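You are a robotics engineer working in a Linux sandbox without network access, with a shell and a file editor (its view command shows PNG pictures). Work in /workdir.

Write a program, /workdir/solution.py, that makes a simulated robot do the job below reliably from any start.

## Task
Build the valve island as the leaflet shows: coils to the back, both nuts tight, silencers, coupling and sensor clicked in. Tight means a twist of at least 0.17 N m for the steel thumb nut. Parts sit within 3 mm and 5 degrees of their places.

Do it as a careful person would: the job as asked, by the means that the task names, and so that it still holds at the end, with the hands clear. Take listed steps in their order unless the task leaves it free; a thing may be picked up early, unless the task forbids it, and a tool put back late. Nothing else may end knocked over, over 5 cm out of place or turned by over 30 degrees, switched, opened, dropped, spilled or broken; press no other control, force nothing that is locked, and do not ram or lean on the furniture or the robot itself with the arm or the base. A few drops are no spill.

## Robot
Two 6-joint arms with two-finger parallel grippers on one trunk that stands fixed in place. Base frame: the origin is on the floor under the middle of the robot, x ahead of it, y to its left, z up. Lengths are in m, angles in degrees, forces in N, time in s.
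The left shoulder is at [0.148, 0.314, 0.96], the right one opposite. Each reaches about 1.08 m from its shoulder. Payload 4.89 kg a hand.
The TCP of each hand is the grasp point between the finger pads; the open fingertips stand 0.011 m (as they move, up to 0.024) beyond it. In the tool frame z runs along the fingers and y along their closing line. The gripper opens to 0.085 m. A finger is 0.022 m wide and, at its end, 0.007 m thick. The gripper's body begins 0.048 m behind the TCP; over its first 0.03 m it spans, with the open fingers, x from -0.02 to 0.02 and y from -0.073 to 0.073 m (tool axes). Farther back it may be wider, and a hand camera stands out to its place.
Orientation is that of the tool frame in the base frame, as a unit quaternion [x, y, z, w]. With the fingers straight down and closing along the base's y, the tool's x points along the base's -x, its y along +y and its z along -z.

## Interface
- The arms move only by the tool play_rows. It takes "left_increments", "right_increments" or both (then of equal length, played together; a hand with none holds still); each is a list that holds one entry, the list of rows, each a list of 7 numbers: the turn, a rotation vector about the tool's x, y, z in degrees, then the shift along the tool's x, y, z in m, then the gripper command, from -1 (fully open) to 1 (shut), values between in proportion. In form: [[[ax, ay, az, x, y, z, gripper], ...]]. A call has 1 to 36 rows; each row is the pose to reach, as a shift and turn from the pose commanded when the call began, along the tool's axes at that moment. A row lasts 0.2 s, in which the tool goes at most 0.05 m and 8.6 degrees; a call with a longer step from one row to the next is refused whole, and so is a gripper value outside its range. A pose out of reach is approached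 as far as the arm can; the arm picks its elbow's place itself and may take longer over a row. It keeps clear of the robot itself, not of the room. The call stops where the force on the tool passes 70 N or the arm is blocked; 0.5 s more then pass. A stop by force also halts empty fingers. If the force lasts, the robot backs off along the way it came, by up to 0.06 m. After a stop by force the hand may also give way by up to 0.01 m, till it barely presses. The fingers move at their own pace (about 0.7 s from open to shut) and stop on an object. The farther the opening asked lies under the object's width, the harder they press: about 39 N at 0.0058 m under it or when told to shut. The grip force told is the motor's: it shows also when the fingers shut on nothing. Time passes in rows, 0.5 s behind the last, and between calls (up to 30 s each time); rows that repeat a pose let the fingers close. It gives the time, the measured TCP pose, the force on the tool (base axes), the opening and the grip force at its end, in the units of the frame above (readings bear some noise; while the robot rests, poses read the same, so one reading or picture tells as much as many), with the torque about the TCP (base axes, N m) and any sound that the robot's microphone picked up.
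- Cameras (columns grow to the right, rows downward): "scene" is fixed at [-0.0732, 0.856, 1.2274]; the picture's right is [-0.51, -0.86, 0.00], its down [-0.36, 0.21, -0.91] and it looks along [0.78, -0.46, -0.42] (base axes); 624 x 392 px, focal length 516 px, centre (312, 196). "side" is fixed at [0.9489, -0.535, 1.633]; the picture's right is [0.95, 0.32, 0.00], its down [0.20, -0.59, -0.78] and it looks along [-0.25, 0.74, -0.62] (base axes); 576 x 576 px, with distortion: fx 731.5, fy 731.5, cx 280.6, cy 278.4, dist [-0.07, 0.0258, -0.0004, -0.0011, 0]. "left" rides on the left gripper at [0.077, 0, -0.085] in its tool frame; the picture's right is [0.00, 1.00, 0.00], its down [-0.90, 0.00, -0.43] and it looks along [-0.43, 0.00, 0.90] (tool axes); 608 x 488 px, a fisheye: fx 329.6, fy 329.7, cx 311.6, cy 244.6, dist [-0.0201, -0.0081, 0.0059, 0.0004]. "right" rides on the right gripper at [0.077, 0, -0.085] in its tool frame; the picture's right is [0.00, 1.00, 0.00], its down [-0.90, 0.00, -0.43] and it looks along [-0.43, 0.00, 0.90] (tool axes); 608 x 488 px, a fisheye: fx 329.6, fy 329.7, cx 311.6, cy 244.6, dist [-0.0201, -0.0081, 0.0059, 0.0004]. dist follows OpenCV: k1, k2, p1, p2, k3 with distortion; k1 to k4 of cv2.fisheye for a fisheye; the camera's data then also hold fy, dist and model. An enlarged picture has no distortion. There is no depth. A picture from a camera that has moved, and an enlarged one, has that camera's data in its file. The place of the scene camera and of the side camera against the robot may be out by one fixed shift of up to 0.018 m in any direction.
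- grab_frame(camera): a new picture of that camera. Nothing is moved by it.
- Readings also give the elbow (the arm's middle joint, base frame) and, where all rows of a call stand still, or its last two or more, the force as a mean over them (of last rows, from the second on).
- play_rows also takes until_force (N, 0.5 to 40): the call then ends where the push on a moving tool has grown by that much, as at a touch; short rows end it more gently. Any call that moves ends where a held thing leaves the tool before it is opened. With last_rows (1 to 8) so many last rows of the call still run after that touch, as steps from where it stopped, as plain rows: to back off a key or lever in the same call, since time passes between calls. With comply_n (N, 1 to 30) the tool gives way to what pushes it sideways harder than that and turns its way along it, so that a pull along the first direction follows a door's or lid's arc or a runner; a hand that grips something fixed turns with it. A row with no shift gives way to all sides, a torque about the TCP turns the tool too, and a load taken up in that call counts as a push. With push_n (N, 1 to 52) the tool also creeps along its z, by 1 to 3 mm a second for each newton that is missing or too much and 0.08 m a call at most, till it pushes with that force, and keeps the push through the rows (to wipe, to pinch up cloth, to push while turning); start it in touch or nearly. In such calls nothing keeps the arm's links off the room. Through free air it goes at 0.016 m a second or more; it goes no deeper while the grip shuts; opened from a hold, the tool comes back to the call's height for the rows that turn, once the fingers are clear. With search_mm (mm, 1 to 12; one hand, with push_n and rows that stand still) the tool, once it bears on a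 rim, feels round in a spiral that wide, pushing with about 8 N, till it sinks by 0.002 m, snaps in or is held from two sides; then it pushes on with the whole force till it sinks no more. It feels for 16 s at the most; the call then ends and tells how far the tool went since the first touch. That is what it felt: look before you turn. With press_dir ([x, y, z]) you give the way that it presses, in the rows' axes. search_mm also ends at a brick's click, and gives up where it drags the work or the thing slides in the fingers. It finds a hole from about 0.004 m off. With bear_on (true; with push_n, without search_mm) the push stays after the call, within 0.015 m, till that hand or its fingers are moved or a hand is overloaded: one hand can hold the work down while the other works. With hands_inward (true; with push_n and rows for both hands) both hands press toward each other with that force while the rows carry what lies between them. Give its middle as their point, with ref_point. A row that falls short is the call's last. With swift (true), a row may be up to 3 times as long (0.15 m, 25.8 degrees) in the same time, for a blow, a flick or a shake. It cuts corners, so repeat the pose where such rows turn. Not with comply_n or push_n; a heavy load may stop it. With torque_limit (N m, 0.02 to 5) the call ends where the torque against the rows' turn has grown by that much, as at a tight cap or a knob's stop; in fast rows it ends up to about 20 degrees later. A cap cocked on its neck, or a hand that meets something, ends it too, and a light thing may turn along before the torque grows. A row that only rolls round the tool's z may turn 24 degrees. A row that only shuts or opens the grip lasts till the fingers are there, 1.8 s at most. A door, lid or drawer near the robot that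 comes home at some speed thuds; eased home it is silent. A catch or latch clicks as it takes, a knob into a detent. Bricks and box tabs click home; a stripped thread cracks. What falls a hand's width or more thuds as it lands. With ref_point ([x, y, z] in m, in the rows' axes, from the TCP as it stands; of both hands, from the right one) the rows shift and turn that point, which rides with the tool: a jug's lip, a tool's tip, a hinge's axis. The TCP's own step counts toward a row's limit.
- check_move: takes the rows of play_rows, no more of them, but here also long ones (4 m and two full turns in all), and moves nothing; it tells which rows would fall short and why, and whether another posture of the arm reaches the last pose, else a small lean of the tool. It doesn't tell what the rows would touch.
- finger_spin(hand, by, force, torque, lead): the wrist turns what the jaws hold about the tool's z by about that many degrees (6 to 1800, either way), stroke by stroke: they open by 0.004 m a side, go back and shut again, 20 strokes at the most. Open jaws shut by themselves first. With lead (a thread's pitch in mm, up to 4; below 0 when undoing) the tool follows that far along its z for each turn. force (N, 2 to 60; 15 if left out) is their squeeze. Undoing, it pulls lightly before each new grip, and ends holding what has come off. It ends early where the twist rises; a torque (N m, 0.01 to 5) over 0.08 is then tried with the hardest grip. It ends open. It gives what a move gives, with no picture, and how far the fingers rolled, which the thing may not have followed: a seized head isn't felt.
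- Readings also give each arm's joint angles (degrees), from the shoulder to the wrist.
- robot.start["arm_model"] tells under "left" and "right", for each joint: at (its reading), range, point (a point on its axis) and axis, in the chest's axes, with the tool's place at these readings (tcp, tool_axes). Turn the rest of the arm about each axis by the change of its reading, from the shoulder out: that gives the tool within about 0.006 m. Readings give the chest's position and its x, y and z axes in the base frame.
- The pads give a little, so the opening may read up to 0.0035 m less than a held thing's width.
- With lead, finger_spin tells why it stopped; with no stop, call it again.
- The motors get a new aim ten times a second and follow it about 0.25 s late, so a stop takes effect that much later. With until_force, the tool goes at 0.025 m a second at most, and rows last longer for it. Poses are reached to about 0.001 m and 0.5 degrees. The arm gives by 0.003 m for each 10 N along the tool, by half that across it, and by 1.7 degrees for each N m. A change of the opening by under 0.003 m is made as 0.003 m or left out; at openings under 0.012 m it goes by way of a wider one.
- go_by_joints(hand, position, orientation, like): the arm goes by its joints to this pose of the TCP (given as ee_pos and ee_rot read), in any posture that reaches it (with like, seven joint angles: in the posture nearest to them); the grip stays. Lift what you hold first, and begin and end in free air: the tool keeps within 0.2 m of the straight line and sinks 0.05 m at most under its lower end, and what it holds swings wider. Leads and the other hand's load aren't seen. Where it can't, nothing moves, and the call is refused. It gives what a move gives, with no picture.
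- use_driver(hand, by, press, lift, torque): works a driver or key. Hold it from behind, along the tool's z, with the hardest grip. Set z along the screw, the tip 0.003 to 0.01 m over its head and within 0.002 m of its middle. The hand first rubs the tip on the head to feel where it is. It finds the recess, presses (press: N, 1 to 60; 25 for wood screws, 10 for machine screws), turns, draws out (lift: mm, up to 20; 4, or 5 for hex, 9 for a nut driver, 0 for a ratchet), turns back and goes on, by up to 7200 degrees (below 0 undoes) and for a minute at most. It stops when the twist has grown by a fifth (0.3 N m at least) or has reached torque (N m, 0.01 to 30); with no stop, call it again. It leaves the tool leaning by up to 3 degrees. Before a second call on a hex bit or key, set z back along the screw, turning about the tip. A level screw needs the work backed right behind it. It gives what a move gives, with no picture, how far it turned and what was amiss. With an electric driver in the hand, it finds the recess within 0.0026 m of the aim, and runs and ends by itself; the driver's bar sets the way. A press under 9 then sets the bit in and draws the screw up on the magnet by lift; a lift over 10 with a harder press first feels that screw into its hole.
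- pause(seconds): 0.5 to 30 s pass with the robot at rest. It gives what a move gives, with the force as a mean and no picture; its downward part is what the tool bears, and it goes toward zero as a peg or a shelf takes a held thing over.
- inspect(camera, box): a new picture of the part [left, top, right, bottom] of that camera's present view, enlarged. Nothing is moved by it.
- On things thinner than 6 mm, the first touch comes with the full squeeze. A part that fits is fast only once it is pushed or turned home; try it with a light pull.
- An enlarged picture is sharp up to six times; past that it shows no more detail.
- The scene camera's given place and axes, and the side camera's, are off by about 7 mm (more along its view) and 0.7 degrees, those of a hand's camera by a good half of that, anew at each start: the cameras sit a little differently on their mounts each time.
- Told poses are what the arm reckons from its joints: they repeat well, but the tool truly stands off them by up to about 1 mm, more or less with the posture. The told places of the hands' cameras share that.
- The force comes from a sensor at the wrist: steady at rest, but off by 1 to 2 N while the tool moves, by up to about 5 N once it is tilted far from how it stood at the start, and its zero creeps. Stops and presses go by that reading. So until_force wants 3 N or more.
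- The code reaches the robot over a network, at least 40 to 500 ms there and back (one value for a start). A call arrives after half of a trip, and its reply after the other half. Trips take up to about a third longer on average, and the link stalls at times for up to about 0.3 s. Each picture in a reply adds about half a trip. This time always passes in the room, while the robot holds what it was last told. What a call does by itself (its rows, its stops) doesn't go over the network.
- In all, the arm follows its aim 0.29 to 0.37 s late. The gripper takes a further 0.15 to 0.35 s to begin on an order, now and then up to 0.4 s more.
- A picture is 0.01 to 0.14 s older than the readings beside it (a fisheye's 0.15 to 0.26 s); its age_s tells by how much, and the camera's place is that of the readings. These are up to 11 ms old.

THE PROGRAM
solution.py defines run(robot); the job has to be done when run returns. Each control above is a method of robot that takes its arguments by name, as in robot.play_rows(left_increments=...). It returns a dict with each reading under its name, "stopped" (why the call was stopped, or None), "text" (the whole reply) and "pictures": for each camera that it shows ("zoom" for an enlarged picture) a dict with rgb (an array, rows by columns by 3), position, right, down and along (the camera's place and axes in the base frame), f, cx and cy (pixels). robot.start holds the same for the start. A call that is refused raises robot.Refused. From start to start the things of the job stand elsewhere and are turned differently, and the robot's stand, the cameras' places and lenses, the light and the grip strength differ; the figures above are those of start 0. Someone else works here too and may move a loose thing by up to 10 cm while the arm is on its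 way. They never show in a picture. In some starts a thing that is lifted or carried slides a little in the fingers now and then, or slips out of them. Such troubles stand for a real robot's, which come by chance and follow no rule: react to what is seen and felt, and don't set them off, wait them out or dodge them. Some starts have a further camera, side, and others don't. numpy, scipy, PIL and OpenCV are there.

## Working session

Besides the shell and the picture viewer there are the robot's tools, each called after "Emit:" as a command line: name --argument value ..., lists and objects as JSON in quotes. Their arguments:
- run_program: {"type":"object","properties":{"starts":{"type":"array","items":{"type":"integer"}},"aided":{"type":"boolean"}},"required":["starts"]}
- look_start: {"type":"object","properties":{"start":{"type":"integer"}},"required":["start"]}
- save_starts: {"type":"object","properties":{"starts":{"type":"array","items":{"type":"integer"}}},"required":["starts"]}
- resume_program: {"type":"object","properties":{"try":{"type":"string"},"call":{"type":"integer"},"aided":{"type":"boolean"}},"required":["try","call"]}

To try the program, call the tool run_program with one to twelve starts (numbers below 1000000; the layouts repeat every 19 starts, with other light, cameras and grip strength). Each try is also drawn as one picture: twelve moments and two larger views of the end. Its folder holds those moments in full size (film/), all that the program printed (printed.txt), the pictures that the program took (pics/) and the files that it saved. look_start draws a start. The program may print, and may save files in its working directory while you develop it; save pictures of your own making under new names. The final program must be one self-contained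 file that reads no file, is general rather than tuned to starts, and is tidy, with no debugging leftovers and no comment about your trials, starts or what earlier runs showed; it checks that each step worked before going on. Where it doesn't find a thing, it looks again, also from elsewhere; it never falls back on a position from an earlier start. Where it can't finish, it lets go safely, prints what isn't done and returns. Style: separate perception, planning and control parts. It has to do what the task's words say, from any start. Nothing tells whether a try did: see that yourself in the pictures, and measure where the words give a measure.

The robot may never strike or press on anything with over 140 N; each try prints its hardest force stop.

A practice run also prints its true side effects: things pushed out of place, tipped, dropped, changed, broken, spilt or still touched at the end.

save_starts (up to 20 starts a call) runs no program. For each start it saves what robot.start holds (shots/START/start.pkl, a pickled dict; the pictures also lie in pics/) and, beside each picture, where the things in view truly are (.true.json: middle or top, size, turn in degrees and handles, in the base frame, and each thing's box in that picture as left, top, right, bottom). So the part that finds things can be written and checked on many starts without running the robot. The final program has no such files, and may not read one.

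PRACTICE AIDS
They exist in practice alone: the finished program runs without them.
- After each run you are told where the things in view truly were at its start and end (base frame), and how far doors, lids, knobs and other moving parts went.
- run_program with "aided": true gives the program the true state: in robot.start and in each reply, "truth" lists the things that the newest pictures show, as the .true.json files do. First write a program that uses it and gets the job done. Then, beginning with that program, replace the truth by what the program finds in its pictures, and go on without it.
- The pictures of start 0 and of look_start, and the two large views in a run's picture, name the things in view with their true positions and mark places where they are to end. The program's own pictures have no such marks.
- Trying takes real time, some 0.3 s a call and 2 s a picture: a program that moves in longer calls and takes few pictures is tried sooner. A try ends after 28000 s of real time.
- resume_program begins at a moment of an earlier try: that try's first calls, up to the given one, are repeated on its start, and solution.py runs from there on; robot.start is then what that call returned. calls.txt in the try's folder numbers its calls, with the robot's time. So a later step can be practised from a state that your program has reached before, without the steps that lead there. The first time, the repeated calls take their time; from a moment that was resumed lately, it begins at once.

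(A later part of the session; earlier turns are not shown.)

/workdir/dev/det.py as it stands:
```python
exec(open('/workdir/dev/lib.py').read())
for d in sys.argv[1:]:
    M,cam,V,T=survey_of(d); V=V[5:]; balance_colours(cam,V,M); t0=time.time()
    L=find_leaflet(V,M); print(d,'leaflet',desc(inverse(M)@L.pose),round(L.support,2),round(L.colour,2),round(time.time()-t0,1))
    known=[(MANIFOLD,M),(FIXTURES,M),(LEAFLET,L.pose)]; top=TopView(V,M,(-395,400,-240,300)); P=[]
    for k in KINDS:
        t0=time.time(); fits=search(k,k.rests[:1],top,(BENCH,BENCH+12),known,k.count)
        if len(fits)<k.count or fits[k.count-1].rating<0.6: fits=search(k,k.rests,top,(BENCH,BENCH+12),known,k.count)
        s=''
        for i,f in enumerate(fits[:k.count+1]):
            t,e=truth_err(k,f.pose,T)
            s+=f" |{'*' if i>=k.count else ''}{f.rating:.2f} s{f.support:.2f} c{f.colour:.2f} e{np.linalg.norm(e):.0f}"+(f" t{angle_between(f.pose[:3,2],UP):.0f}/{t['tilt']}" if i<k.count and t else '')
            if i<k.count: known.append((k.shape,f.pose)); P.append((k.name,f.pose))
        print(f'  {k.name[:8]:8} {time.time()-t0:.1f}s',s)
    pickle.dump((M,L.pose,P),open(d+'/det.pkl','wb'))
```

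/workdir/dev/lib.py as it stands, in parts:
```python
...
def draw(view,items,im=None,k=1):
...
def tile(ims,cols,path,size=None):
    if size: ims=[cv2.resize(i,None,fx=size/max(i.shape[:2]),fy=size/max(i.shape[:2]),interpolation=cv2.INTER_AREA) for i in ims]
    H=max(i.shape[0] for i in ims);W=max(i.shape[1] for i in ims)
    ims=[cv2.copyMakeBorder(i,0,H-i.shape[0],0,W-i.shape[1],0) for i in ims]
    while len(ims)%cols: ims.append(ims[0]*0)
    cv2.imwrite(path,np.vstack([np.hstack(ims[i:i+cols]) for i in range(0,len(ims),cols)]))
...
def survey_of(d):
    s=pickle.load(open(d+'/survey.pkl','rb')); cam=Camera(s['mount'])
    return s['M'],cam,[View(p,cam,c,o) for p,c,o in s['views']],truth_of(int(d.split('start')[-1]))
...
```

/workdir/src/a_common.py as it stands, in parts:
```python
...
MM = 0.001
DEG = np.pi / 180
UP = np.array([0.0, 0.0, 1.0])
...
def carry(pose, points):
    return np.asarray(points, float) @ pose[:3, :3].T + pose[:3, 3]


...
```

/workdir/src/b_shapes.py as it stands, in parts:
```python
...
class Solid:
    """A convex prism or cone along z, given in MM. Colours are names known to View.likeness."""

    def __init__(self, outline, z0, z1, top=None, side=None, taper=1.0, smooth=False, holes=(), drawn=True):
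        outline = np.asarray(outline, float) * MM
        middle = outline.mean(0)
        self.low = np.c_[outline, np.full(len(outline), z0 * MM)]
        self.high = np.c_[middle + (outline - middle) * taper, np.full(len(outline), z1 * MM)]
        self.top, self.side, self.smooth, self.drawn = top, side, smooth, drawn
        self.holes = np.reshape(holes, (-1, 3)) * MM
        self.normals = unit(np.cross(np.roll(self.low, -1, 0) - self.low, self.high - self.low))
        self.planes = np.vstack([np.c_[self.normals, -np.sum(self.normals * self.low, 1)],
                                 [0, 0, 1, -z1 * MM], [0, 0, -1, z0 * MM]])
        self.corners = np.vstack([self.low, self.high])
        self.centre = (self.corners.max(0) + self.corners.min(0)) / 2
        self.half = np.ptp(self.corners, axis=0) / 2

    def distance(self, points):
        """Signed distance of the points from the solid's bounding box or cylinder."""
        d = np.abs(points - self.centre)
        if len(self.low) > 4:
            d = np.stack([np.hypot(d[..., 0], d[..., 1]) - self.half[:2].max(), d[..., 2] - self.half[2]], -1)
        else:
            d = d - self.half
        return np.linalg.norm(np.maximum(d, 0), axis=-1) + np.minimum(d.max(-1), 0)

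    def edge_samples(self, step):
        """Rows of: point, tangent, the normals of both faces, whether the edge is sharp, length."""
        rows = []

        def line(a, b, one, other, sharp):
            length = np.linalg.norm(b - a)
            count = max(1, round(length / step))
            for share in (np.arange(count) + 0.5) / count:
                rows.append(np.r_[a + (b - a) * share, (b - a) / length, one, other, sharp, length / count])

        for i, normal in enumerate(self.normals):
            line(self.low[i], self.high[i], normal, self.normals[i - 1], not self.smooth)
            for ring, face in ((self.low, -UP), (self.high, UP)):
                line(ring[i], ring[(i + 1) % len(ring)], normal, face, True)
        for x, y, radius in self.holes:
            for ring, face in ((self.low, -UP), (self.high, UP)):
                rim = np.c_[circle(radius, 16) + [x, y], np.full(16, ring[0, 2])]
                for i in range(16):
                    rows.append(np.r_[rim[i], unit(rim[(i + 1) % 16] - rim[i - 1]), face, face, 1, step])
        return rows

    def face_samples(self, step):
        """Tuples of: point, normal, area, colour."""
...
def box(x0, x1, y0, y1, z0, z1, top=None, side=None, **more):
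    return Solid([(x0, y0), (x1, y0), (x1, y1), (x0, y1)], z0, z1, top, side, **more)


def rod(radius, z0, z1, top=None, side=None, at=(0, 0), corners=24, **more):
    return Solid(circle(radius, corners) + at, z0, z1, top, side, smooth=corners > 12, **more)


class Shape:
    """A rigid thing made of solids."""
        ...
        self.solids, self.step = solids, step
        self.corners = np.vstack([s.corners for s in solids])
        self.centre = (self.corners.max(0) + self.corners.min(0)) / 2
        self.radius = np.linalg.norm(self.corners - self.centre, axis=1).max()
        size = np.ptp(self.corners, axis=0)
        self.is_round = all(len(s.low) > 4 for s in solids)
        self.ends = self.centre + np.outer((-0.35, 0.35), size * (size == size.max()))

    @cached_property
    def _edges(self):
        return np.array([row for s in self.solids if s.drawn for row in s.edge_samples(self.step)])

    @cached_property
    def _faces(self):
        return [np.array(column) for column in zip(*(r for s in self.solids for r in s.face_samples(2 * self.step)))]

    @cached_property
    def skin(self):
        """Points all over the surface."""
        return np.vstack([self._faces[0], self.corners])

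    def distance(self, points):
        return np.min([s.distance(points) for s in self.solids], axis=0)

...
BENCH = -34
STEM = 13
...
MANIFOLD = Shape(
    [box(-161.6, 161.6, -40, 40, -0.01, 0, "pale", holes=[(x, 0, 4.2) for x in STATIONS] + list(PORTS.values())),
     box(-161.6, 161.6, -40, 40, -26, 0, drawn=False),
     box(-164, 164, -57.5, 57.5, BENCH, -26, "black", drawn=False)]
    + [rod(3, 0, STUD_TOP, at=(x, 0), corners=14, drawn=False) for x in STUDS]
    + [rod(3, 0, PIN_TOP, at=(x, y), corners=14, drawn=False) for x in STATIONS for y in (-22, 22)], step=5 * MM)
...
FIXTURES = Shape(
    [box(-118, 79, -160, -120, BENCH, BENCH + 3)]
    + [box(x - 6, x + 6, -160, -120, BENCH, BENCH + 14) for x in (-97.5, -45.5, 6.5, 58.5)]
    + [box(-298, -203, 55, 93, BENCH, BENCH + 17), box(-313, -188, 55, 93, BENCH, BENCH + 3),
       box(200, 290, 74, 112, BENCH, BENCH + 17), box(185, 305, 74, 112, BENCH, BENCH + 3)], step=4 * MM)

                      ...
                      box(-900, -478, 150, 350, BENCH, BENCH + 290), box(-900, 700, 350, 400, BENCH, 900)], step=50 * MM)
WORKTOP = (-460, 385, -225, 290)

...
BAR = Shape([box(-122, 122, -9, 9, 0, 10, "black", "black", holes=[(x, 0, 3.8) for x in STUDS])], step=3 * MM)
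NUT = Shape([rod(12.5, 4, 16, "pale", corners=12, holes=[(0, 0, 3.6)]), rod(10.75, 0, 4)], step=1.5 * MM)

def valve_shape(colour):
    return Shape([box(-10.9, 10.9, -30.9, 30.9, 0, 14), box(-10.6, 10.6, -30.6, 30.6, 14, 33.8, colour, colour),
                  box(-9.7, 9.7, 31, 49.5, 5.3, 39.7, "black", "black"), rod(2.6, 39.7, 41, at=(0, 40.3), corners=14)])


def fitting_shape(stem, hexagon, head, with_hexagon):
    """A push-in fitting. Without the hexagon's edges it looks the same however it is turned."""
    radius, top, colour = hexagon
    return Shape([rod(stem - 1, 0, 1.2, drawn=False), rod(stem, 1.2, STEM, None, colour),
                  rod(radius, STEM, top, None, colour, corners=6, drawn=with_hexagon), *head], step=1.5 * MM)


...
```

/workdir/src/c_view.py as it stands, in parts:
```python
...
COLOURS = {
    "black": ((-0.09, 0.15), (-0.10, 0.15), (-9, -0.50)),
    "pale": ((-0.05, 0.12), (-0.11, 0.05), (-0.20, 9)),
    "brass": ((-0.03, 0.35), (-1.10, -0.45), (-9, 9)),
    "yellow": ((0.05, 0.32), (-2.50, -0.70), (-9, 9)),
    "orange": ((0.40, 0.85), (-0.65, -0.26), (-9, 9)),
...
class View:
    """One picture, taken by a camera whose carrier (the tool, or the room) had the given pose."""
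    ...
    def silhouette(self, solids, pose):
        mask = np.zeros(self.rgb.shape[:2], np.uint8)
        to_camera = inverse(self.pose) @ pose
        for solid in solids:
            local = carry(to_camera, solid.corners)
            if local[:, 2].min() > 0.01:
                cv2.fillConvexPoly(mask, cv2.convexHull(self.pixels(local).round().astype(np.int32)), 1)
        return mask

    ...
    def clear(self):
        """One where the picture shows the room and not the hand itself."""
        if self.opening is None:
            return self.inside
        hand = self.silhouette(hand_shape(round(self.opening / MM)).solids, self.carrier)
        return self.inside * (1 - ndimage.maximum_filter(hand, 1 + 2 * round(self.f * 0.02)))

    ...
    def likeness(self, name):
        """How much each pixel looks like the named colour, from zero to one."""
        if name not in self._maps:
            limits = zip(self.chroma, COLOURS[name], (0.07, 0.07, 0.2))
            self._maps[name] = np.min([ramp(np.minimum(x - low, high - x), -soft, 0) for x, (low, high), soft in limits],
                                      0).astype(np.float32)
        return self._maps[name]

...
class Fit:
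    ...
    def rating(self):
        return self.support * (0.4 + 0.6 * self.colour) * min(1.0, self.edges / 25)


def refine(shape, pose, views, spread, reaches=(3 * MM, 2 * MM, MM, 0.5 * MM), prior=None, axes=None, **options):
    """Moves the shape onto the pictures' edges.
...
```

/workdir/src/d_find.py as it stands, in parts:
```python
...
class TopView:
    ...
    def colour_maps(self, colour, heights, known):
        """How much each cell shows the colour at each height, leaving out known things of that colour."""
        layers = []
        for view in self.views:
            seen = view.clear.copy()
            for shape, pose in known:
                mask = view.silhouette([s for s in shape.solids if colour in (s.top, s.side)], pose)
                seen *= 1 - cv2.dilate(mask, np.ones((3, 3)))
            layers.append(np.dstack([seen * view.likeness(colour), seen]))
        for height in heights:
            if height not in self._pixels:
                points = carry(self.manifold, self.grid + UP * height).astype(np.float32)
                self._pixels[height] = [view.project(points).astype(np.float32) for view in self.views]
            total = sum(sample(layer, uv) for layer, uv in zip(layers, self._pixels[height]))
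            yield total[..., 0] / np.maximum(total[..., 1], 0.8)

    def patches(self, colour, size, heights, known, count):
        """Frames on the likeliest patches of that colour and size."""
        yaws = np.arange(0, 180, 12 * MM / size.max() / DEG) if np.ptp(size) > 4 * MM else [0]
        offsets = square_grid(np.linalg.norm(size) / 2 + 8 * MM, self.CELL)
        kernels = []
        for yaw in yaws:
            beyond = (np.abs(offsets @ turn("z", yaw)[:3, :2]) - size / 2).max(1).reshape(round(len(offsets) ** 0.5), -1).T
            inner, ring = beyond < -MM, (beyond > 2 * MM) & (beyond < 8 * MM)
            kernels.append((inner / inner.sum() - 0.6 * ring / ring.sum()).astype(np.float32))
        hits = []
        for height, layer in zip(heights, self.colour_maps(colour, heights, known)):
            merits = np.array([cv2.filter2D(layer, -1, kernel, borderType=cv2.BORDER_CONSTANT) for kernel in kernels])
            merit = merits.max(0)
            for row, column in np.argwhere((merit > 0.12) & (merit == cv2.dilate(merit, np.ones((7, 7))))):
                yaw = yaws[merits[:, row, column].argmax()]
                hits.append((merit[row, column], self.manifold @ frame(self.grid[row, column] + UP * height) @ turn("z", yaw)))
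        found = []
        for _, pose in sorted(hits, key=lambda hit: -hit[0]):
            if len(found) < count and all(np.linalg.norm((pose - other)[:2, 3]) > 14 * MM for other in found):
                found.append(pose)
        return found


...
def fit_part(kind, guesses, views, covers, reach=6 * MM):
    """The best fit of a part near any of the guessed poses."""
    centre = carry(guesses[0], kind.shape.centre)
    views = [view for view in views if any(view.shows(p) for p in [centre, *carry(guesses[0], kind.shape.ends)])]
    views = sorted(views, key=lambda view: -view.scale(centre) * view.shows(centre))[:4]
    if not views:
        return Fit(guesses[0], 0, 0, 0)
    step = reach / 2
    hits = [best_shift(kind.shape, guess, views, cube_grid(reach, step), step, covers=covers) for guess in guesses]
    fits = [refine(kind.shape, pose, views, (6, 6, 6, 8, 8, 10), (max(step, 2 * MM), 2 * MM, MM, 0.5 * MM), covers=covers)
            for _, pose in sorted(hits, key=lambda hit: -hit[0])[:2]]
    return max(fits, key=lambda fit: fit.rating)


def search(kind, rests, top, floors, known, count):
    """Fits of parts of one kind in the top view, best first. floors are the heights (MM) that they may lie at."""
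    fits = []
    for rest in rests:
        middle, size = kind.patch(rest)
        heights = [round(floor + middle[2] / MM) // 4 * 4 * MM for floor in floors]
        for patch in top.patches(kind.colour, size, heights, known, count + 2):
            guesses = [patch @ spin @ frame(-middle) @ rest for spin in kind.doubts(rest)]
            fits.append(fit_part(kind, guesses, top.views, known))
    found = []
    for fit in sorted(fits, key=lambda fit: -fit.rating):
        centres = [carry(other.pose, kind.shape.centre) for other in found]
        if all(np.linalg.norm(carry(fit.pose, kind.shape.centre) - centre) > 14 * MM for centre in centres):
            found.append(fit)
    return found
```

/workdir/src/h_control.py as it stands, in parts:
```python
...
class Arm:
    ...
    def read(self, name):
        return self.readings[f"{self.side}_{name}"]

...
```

View /tmp/a.png

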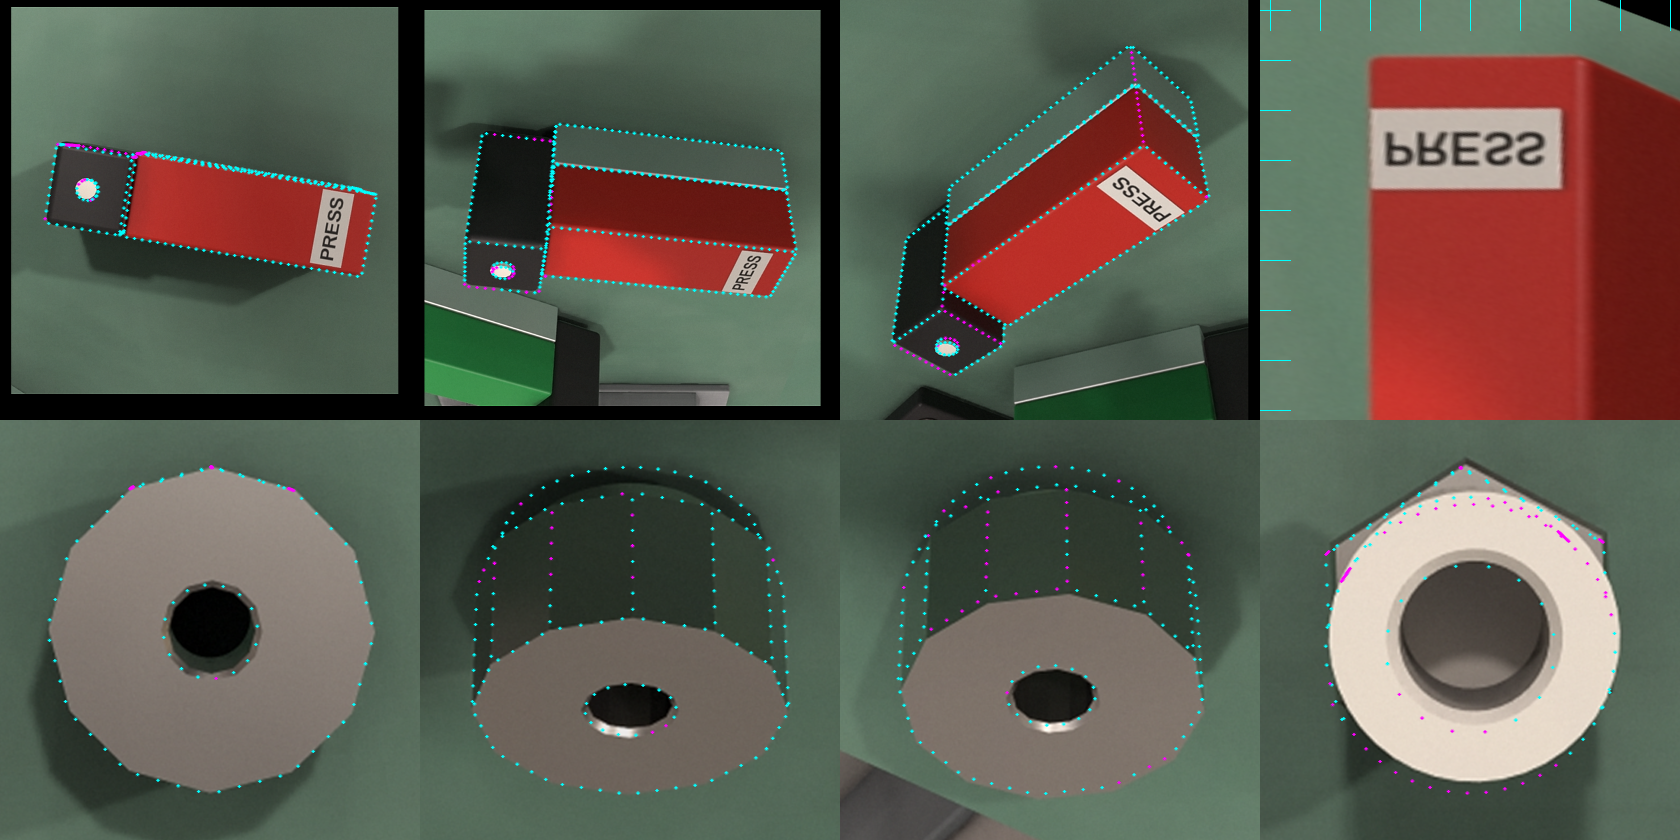

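```bash
cd /workdir && python3 - <<'E'
s=open('src/b_shapes.py').read()
s=s.replace('''    """A convex prism or cone along z, given in MM. Colours are names known to View.likeness."""
''','''    """A convex prism or cone along z, given in MM.

    top and side are names from COLOURS; drawn tells how plainly the edges below a coloured top show.
    """
''')
s=s.replace("holes=(), drawn=True):","holes=(), drawn=1.0):")
s=s.replace('''    def distance(self, points):
        """Signed distance''','''    @cached_property
    def wire(self):
        """Points along the edges, close enough to follow them through a fisheye."""
        ends = [(ring, np.roll(ring, 1, 0)) for ring in (self.low, self.high)] + [(self.low, self.high)]
        return np.vstack([np.linspace(a, b, 2 + int(np.abs(a - b).max() / 0.03)).reshape(-1, 3) for a, b in ends])

    def distance(self, points):
        """Signed distance''')
s=s.replace('''whether the edge is sharp, length."""''','''whether the edge is sharp, weighted length."""''')
s=s.replace('''        def line(a, b, one, other, sharp):
            length = np.linalg.norm(b - a)
''','''        def line(a, b, one, other, sharp):
            length, weight = np.linalg.norm(b - a), 1 if other is UP and self.top else self.drawn
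''')
s=s.replace("one, other, sharp, length / count])","one, other, sharp, weight * length / count])")
s=s.replace("drawn=False","drawn=0")
s=s.replace('''    [box(-118, 79, -160, -120, BENCH, BENCH + 3)]
    + [box(x - 6, x + 6, -160, -120, BENCH, BENCH + 14) for x in (-97.5, -45.5, 6.5, 58.5)]
    + [box(-298, -203, 55, 93, BENCH, BENCH + 17), box(-313, -188, 55, 93, BENCH, BENCH + 3),
       box(200, 290, 74, 112, BENCH, BENCH + 17), box(185, 305, 74, 112, BENCH, BENCH + 3)], step=4 * MM)''','''    [box(*plan, BENCH, BENCH + height, "pale") for *plan, height in (
        (-118, 79, -160, -120, 3), *((x - 6, x + 6, -160, -120, 14) for x in (-97.5, -45.5, 6.5, 58.5)),
        (-298, -203, 55, 93, 17), (-313, -188, 55, 93, 3), (200, 290, 74, 112, 17), (185, 305, 74, 112, 3))], step=4 * MM)''')
s=s.replace("rod(12.5, 4, 16, \"pale\", corners=12, holes=[(0, 0, 3.6)]), rod(10.75, 0, 4)]","rod(12.5, 4, 16, \"pale\", corners=12, holes=[(0, 0, 3.6)], drawn=0.3), rod(10.75, 0, 4, \"pale\", drawn=0.3)]")
s=s.replace('''    return Shape([box(-10.9, 10.9, -30.9, 30.9, 0, 14), box(-10.6, 10.6, -30.6, 30.6, 14, 33.8, colour, colour),
                  box(-9.7, 9.7, 31, 49.5, 5.3, 39.7, "black", "black"), rod(2.6, 39.7, 41, at=(0, 40.3), corners=14)])''','''    return Shape([box(-10.9, 10.9, -30.9, 30.9, 0, 14, drawn=0.3), box(-10.6, 10.6, -30.6, 30.6, 14, 33.8, colour, colour),
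                  box(-9.6, 9.6, -25.2, -17.2, 33.7, 34.05, "pale", drawn=0.1),
                  box(-9.7, 9.7, 31, 49.5, 5.3, 39.7, "black", "black", drawn=0.6),
                  rod(2.5, 39.7, 40.7, "pale", at=(0, 40.3), corners=14, drawn=0.1)])''')
s=s.replace('''rod(stem, 1.2, STEM, None, colour),''','''rod(stem, 1.2, STEM, None, colour, drawn=0.5),''').replace("drawn=with_hexagon)","drawn=float(with_hexagon))")
s=s.replace('''box(-210, 210, 0.5, 110, 0, 305, drawn=0)]''','''box(-210, 210, 0.5, 110, 0, 305, "pale", drawn=0)]''')
s=s.replace("WORKTOP = (-460, 385, -225, 290)","WORKTOP = (-400, 372, -218, 290)")
s=s.replace('''for s in self.solids for r in s.face_samples(2 * self.step)))]''','''for s in self.solids for r in s.face_samples(2 * self.step)))]''')
open('src/b_shapes.py','w').write(s)
s=open('src/c_view.py').read()
s=s.replace('''            local = carry(to_camera, solid.corners)
            if local[:, 2].min() > 0.01:
''','''            local = carry(to_camera, solid.wire)
            local = local[local[:, 2] > 0.15 * np.linalg.norm(local, axis=1)]
            if len(local) > 2:
''')
s=s.replace("return self.support * (0.4 + 0.6 * self.colour) * min(1.0, self.edges / 25)","return self.support * min(1.0, 0.1 + 1.2 * self.colour) * min(1.0, self.edges / 25)")
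open('src/c_view.py','w').write(s)
s=open('src/d_find.py').read()
s=s.replace('''            seen = view.clear.copy()
''','''            seen = view.clear * (view.silhouette([worktop], self.manifold) if colour == "pale" else 1)
''')
s=s.replace('''        layers = []
        for view''','''        layers, worktop = [], box(*WORKTOP, BENCH - 1, BENCH)
        for view''')
open('src/d_find.py','w').write(s)
E
sed -i 's/(-395,400,-240,300)/WORKTOP/' dev/det.py; python3 dev/det.py runs/008_start190 runs/007_start6
```

```text
runs/008_start190 leaflet [-12.6  152.03 -31.5 ] yaw -0.44 tilt 20.68 0.9 0.89 7.0
  blue val 11.1s  |0.55 s0.55 c0.76 e6 t6/0 |*0.16 s0.25 c0.44 e17
  red valv 0.7s  |0.74 s0.74 c0.76 e1 t1/0 |*0.20 s0.33 c0.41 e132
  yellow v 1.3s  |0.65 s0.65 c0.78 e1 t3/0 |*0.07 s0.27 c0.13 e128
  green va 1.4s  |0.71 s0.71 c0.86 e1 t2/0 |*0.09 s0.20 c0.27 e64
  gasket   2.8s  |0.84 s0.84 c0.92 e2 t3/0 |0.79 s0.79 c0.90 e1 t3/0 |0.78 s0.78 c0.89 e1 t10/12 |0.73 s0.73 c0.90 e2 t24/24 |*0.30 s0.39 c0.54 e28
  hold-dow 1.1s  |0.81 s0.81 c0.89 e2 t1/0 |*0.37 s0.37 c0.80 e342
  silencer 0.5s  |0.77 s0.77 c0.86 e1 t0/0 |0.72 s0.72 c0.84 e2 t1/0 |*0.43 s0.49 c0.65 e106
  sensor   1.4s  |0.55 s0.64 c0.64 e3 t1/0 |*0.46 s0.69 c0.47 e16
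  coupling 0.4s  |0.75 s0.75 c0.93 e1 t2/0 |*0.27 s0.31 c0.65 e161
  thumb nu 0.6s  |0.75 s0.75 c0.99 e2 t3/0 |0.75 s0.75 c0.99 e2 t1/0 |*0.09 s0.09 c0.85 e394
runs/007_start6 leaflet [  3.41 158.9  -31.66] yaw 1.19 tilt 20.79 0.96 0.87 4.1
  blue val 0.6s  |0.80 s0.80 c0.90 e1 t3/0
  red valv 1.0s  |0.77 s0.77 c0.87 e1 t1/0 |*0.31 s0.41 c0.55 e197
  yellow v 1.0s  |0.71 s0.71 c0.86 e1 t1/0 |*0.06 s0.23 c0.12 e190
  green va 8.8s  |0.56 s0.65 c0.64 e2 t5/0 |*0.19 s0.32 c0.41 e34
  gasket   2.4s  |0.80 s0.80 c0.94 e1 t1/0 |0.79 s0.79 c0.90 e1 t24/24 |0.79 s0.79 c0.91 e1 t25/26 |0.68 s0.68 c0.83 e1 t1/0 |*0.26 s0.35 c0.53 e30
  hold-dow 0.9s  |0.95 s0.95 c0.88 e1 t0/0 |*0.39 s0.50 c0.57 e386
  silencer 0.4s  |0.79 s0.79 c0.89 e1 t1/0 |0.76 s0.76 c0.88 e1 t2/0 |*0.36 s0.39 c0.70 e215
  sensor   0.2s  |0.64 s0.71 c0.68 e1 t1/0 |*0.20 s0.35 c0.39 e468
  coupling 2.6s  |0.79 s0.79 c0.92 e1 t93/92 |*0.43 s0.43 c0.92 e17
  thumb nu 0.5s  |0.79 s0.79 c0.97 e1 t1/0 |0.77 s0.77 c0.99 e1 t1/0 |*0.06 s0.06 c0.94 e358
```

```bash
cd /workdir && python3 - <<'E'
s=open('src/d_find.py').read()
old=s[s.index("    fits = [refine(kind.shape, pose, views, (6, 6, 6, 8, 8, 10)"):s.index("def search(")]
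s=s.replace(old,'''    reaches = (max(step, 3 * MM), 2 * MM, MM, 0.5 * MM)
    fits = [refine(kind.shape, pose, views, (6, 6, 6, 0.3, 0.3, 10), reaches, covers=covers)
            for _, pose in sorted(hits, key=lambda hit: -hit[0])[:3]]
    level = max(fits, key=lambda fit: fit.rating)
    tilted = refine(kind.shape, level.pose, views, (6, 6, 6, 10, 10, 10), reaches, covers=covers)
    is_level = np.abs(level.pose[2, :3]).max() > np.cos(2 * DEG)
    return level if is_level and level.rating > tilted.rating - 0.04 else tilted


''')
s=s.replace("yaws = np.arange(0, 180, 12 * MM / size.max() / DEG)","yaws = np.arange(0, 180, 7 * MM / size.max() / DEG)")
open('src/d_find.py','w').write(s)
E
sed -i 's/fits\[k.count-1\].rating<0.6/fits[k.count-1].rating<0.55/' dev/det.py
(python3 dev/det.py runs/008_start19* > /tmp/o1.txt & python3 dev/det.py runs/008_start20* runs/007_start{1,4,6,9} > /tmp/o2.txt; wait); cat /tmp/o1.txt /tmp/o2.txt | python3 -c "
import sys,re
for l in sys.stdin:
    if l.startswith('runs'): print(l.strip()); continue
    parts=l.split('|')[1:]; bad=False
    for p in parts:
        r=float(p.strip('*').split()[0]); e=float(re.search(r' e(\S+)',p).group(1)); m=re.search(r't(\d+)/(\d+)',p)
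        if p[0]=='*': bad|= r>0.5
        else: bad|= r<0.6 or not e<3 or (m and abs(int(m.group(1))-int(m.group(2)))>4)
    if bad or not parts: print(l.rstrip())
"
```

```text
runs/008_start190 leaflet [-12.6  152.03 -31.5 ] yaw -0.44 tilt 20.68 0.9 0.89 6.4
  blue val 0.9s  |0.55 s0.55 c0.75 e6 t7/0
  sensor   0.7s  |0.57 s0.66 c0.64 e3 t0/0 |*0.19 s0.20 c0.71 e178
runs/008_start192 leaflet [-18.89 150.03 -29.89] yaw 1.34 tilt 21.13 0.97 0.9 6.7
  blue val 1.8s  |0.86 s0.86 c0.88 e1 t6/0
  hold-dow 2.0s  |0.88 s0.88 c0.87 e1 t0/0 |*0.69 s0.71 c0.72 e46
  thumb nu 3.3s  |0.78 s0.78 c0.95 e0 t0/0 |0.30 s0.30 c0.96 e223 t101/0 |*0.30 s0.30 c0.92 e208
runs/008_start193 leaflet [-52.31 150.51 -31.15] yaw 1.85 tilt 21.00 0.95 0.88 5.9
  green va 2.0s  |0.81 s0.84 c0.72 e3 t0/0 |*0.10 s0.33 c0.18 e67
  hold-dow 2.4s  |0.89 s0.89 c0.88 e3 t0/0 |*0.46 s0.54 c0.62 e298
  silencer 1.3s  |0.79 s0.79 c0.89 e3 t0/0 |0.78 s0.78 c0.89 e3 t0/0 |*0.34 s0.60 c0.38 e58
runs/008_start195 leaflet [ 80.58  77.4  -33.92] yaw -0.06 tilt 20.56 0.4 0.59 6.1
  red valv 5.9s  |0.35 s0.35 c0.84 e37 t89/0 |*0.29 s0.29 c0.76 e8
  green va 8.6s  |0.48 s0.55 c0.65 e5 t3/0 |*0.48 s0.64 c0.55 e48
  gasket   6.0s  |0.94 s0.94 c0.97 e1 t6/4 |0.83 s0.83 c0.92 e3 t9/9 |0.32 s0.49 c0.46 e31 t14/0 |0.20 s0.30 c0.48 e22 t27/9 |*0.20 s0.37 c0.37 e28
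  hold-dow 5.0s  |0.11 s0.18 c0.44 e226 t8/0 |*0.09 s0.18 c0.35 e230
  sensor   0.3s  |0.58 s0.58 c0.83 e142 t0/0 |*0.13 s0.13 c0.74 e428
  thumb nu 2.6s  |0.76 s0.76 c0.99 e1 t0/0 |0.33 s0.33 c0.97 e156 t105/0 |*0.10 s0.10 c0.97 e150
runs/008_start197 leaflet [-182.61  173.38  -34.02] yaw 4.15 tilt 20.50 0.26 0.8 6.0
  blue val 1.6s
  yellow v 0.8s  |0.78 s0.78 c0.80 e5 t1/0 |*0.41 s0.49 c0.62 e352
  gasket   3.9s  |0.99 s0.99 c0.96 e1 t0/0 |0.90 s0.90 c0.95 e1 t8/8 |0.35 s0.46 c0.55 e22 t27/0 |0.30 s0.38 c0.58 e32 t9/0 |*0.10 s0.24 c0.27 e24
  hold-dow 4.5s  |0.11 s0.16 c0.51 e258 t0/0 |*0.11 s0.16 c0.49 e238
  silencer 0.4s  |0.84 s0.84 c0.92 e6 t0/0 |0.81 s0.81 c0.85 e14 t3/0 |*0.62 s0.62 c0.99 e12
  sensor   1.5s  |0.39 s0.39 c0.95 e202 t91/0 |*0.33 s0.33 c0.88 e253
  thumb nu 0.5s  |0.82 s0.82 c0.99 e1 t0/0 |0.79 s0.79 c0.97 e6 t0/0 |*0.04 s0.04 c0.89 e67
runs/008_start198 leaflet [ -0.8  125.52 -31.02] yaw 1.29 tilt 20.88 0.92 0.92 5.6
  blue val 13.4s  |0.45 s0.45 c0.76 e10 t90/0 |*0.40 s0.42 c0.71 e15
  red valv 1.2s  |0.64 s0.64 c0.88 e3 t0/0 |*0.15 s0.28 c0.36 e170
  hold-dow 1.4s  |0.63 s0.77 c0.60 e3 t0/0 |*0.32 s0.45 c0.51 e504
runs/008_start200 leaflet [-157.03  146.83  -34.01] yaw 2.59 tilt 20.50 0.5 0.81 6.3
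  blue val 6.6s  |0.60 s0.60 c0.97 e18 t172/0 |*0.28 s0.34 c0.61 e13
  yellow v 1.1s  |0.63 s0.63 c0.90 e2 t5/0 |*0.06 s0.22 c0.15 e165
  green va 3.6s  |0.51 s0.94 c0.40 e21 t93/0 |*0.23 s0.48 c0.31 e27
  gasket   4.4s  |0.62 s0.62 c0.95 e6 t17/10 |0.34 s0.44 c0.57 e35 t10/0 |0.29 s0.39 c0.55 e22 t25/0 |0.22 s0.39 c0.37 e24 t23/0 |*0.10 s0.21 c0.31 e34
  hold-dow 5.6s  |0.12 s0.21 c0.39 e217 t0/0 |*0.07 s0.07 c0.77 e274
  silencer 0.4s  |0.79 s0.79 c0.86 e8 t0/0 |0.76 s0.76 c0.89 e2 t0/0 |*0.55 s0.56 c0.74 e22
  sensor   1.5s  |0.69 s0.69 c0.94 e32 t180/0 |*0.58 s0.64 c0.68 e224
  thumb nu 2.3s  |0.70 s0.70 c0.99 e2 t0/0 |0.38 s0.48 c0.57 e586 t90/0 |*0.32 s0.32 c0.96 e111
runs/008_start201 leaflet [-48.35 146.43 -31.28] yaw 3.19 tilt 21.05 0.77 0.85 8.3
  sensor   1.9s  |0.54 s0.72 c0.54 e2 t0/0 |*0.33 s0.72 c0.29 e16
runs/008_start202 leaflet [-19.42 151.41 -30.89] yaw 2.98 tilt 20.99 0.65 0.92 6.0
  blue val 17.1s  |0.63 s0.63 c0.77 e6 t179/0 |*0.25 s0.38 c0.47 e22
runs/008_start203 leaflet [  0.22 153.33 -31.86] yaw 0.20 tilt 20.83 0.94 0.92 6.2
  green va 13.4s  |0.51 s0.59 c0.64 e3 t178/0 |*0.30 s0.42 c0.52 e20
runs/007_start1 leaflet [-30.71 153.46 -32.9 ] yaw -1.84 tilt 20.72 0.98 0.84 4.1
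  yellow v 11.2s  |0.30 s0.33 c0.67 e6 t7/0 |*0.21 s0.40 c0.37 e25
  hold-dow 1.3s  |0.88 s0.88 c0.88 e1 t0/0 |*0.57 s0.57 c0.74 e337
  sensor   1.3s  |0.66 s0.66 c0.83 e332 t90/0 |*0.20 s0.29 c0.50 e643
runs/007_start4 leaflet [168.29 154.89 -34.25] yaw 0.42 tilt 20.36 0.68 0.84 4.1
  blue val 5.1s  |0.19 s0.32 c0.41 e13 t90/0 |*0.18 s0.36 c0.33 e11
  red valv 4.6s  |0.50 s0.50 c0.78 e116 t90/0 |*0.48 s0.48 c0.84 e52
  yellow v 0.8s  |0.82 s0.86 c0.71 e8 t0/0 |*0.08 s0.19 c0.25 e166
  gasket   2.1s  |1.00 s1.00 c0.99 e5 t0/0 |0.88 s0.88 c0.82 e1 t0/0 |0.82 s0.82 c0.95 e1 t0/5 |0.78 s0.78 c0.89 e1 t0/0
  hold-dow 1.3s  |0.80 s0.80 c0.76 e21 t0/0 |*0.64 s0.71 c0.66 e46
  silencer 0.4s  |0.86 s0.86 c0.83 e1 t0/0 |0.71 s0.75 c0.71 e17 t4/0 |*0.51 s0.67 c0.55 e181
  sensor   0.4s  |0.57 s0.57 c0.80 e89 t1/0 |*0.50 s0.62 c0.59 e412
  coupling 0.4s  |0.82 s0.82 c0.97 e7 t0/0 |*0.18 s0.23 c0.57 e473
  thumb nu 2.3s  |0.82 s0.82 c0.98 e1 t0/0 |0.24 s0.28 c0.63 e18 t90/0 |*0.23 s0.23 c0.96 e142
runs/007_start6 leaflet [  3.41 158.9  -31.66] yaw 1.19 tilt 20.79 0.96 0.87 4.1
  hold-dow 1.3s  |0.95 s0.95 c0.88 e1 t0/0 |*0.56 s0.62 c0.67 e351
runs/007_start9 leaflet [ 47.37 146.51 -33.61] yaw -2.43 tilt 20.59 0.89 0.95 3.9
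  blue val 4.3s  |0.26 s0.60 c0.27 e145 t90/0 |*0.11 s0.43 c0.12 e159
```

```bash
cd /workdir && cat > dev/t8.py <<'E'
exec(open('/workdir/dev/lib.py').read())
M,cam,V,T=survey_of('runs/008_start195')
print([(v.picture.get('age_s'),v.f,v.picture['cx'],v.picture['cy'],v.picture.get('fy')) for v in V[4:7]],V[5].picture['dist'])
tile([draw(v,[(MANIFOLD,M),(FIXTURES,M)]) for v in V[5:11]],3,'/tmp/a.png',600)
E
python3 dev/t8.py; sed -n 10,30p runs/008_start195/calls.txt | cut -c1-150
```

```text
[(0.198, 337.9, 301.9, 308.3, None), (0.211, 329.6, 311.6, 244.6, 329.7), (0.182, 329.6, 311.6, 244.6, 329.7)] [-0.02 -0.01  0.01  0.  ]
10 26.5 s play_rows
11 26.8 s inspect
12 30.4 s play_rows
13 30.7 s grab_frame
14 33.3 s play_rows
15 33.5 s grab_frame
16 36.2 s play_rows
17 36.4 s grab_frame
18 39.0 s play_rows
19 39.3 s grab_frame
20 42.0 s play_rows
21 42.2 s grab_frame
22 44.8 s play_rows
23 45.0 s grab_frame
24 47.9 s play_rows
25 48.1 s grab_frame
26 50.7 s play_rows
27 51.0 s grab_frame
```

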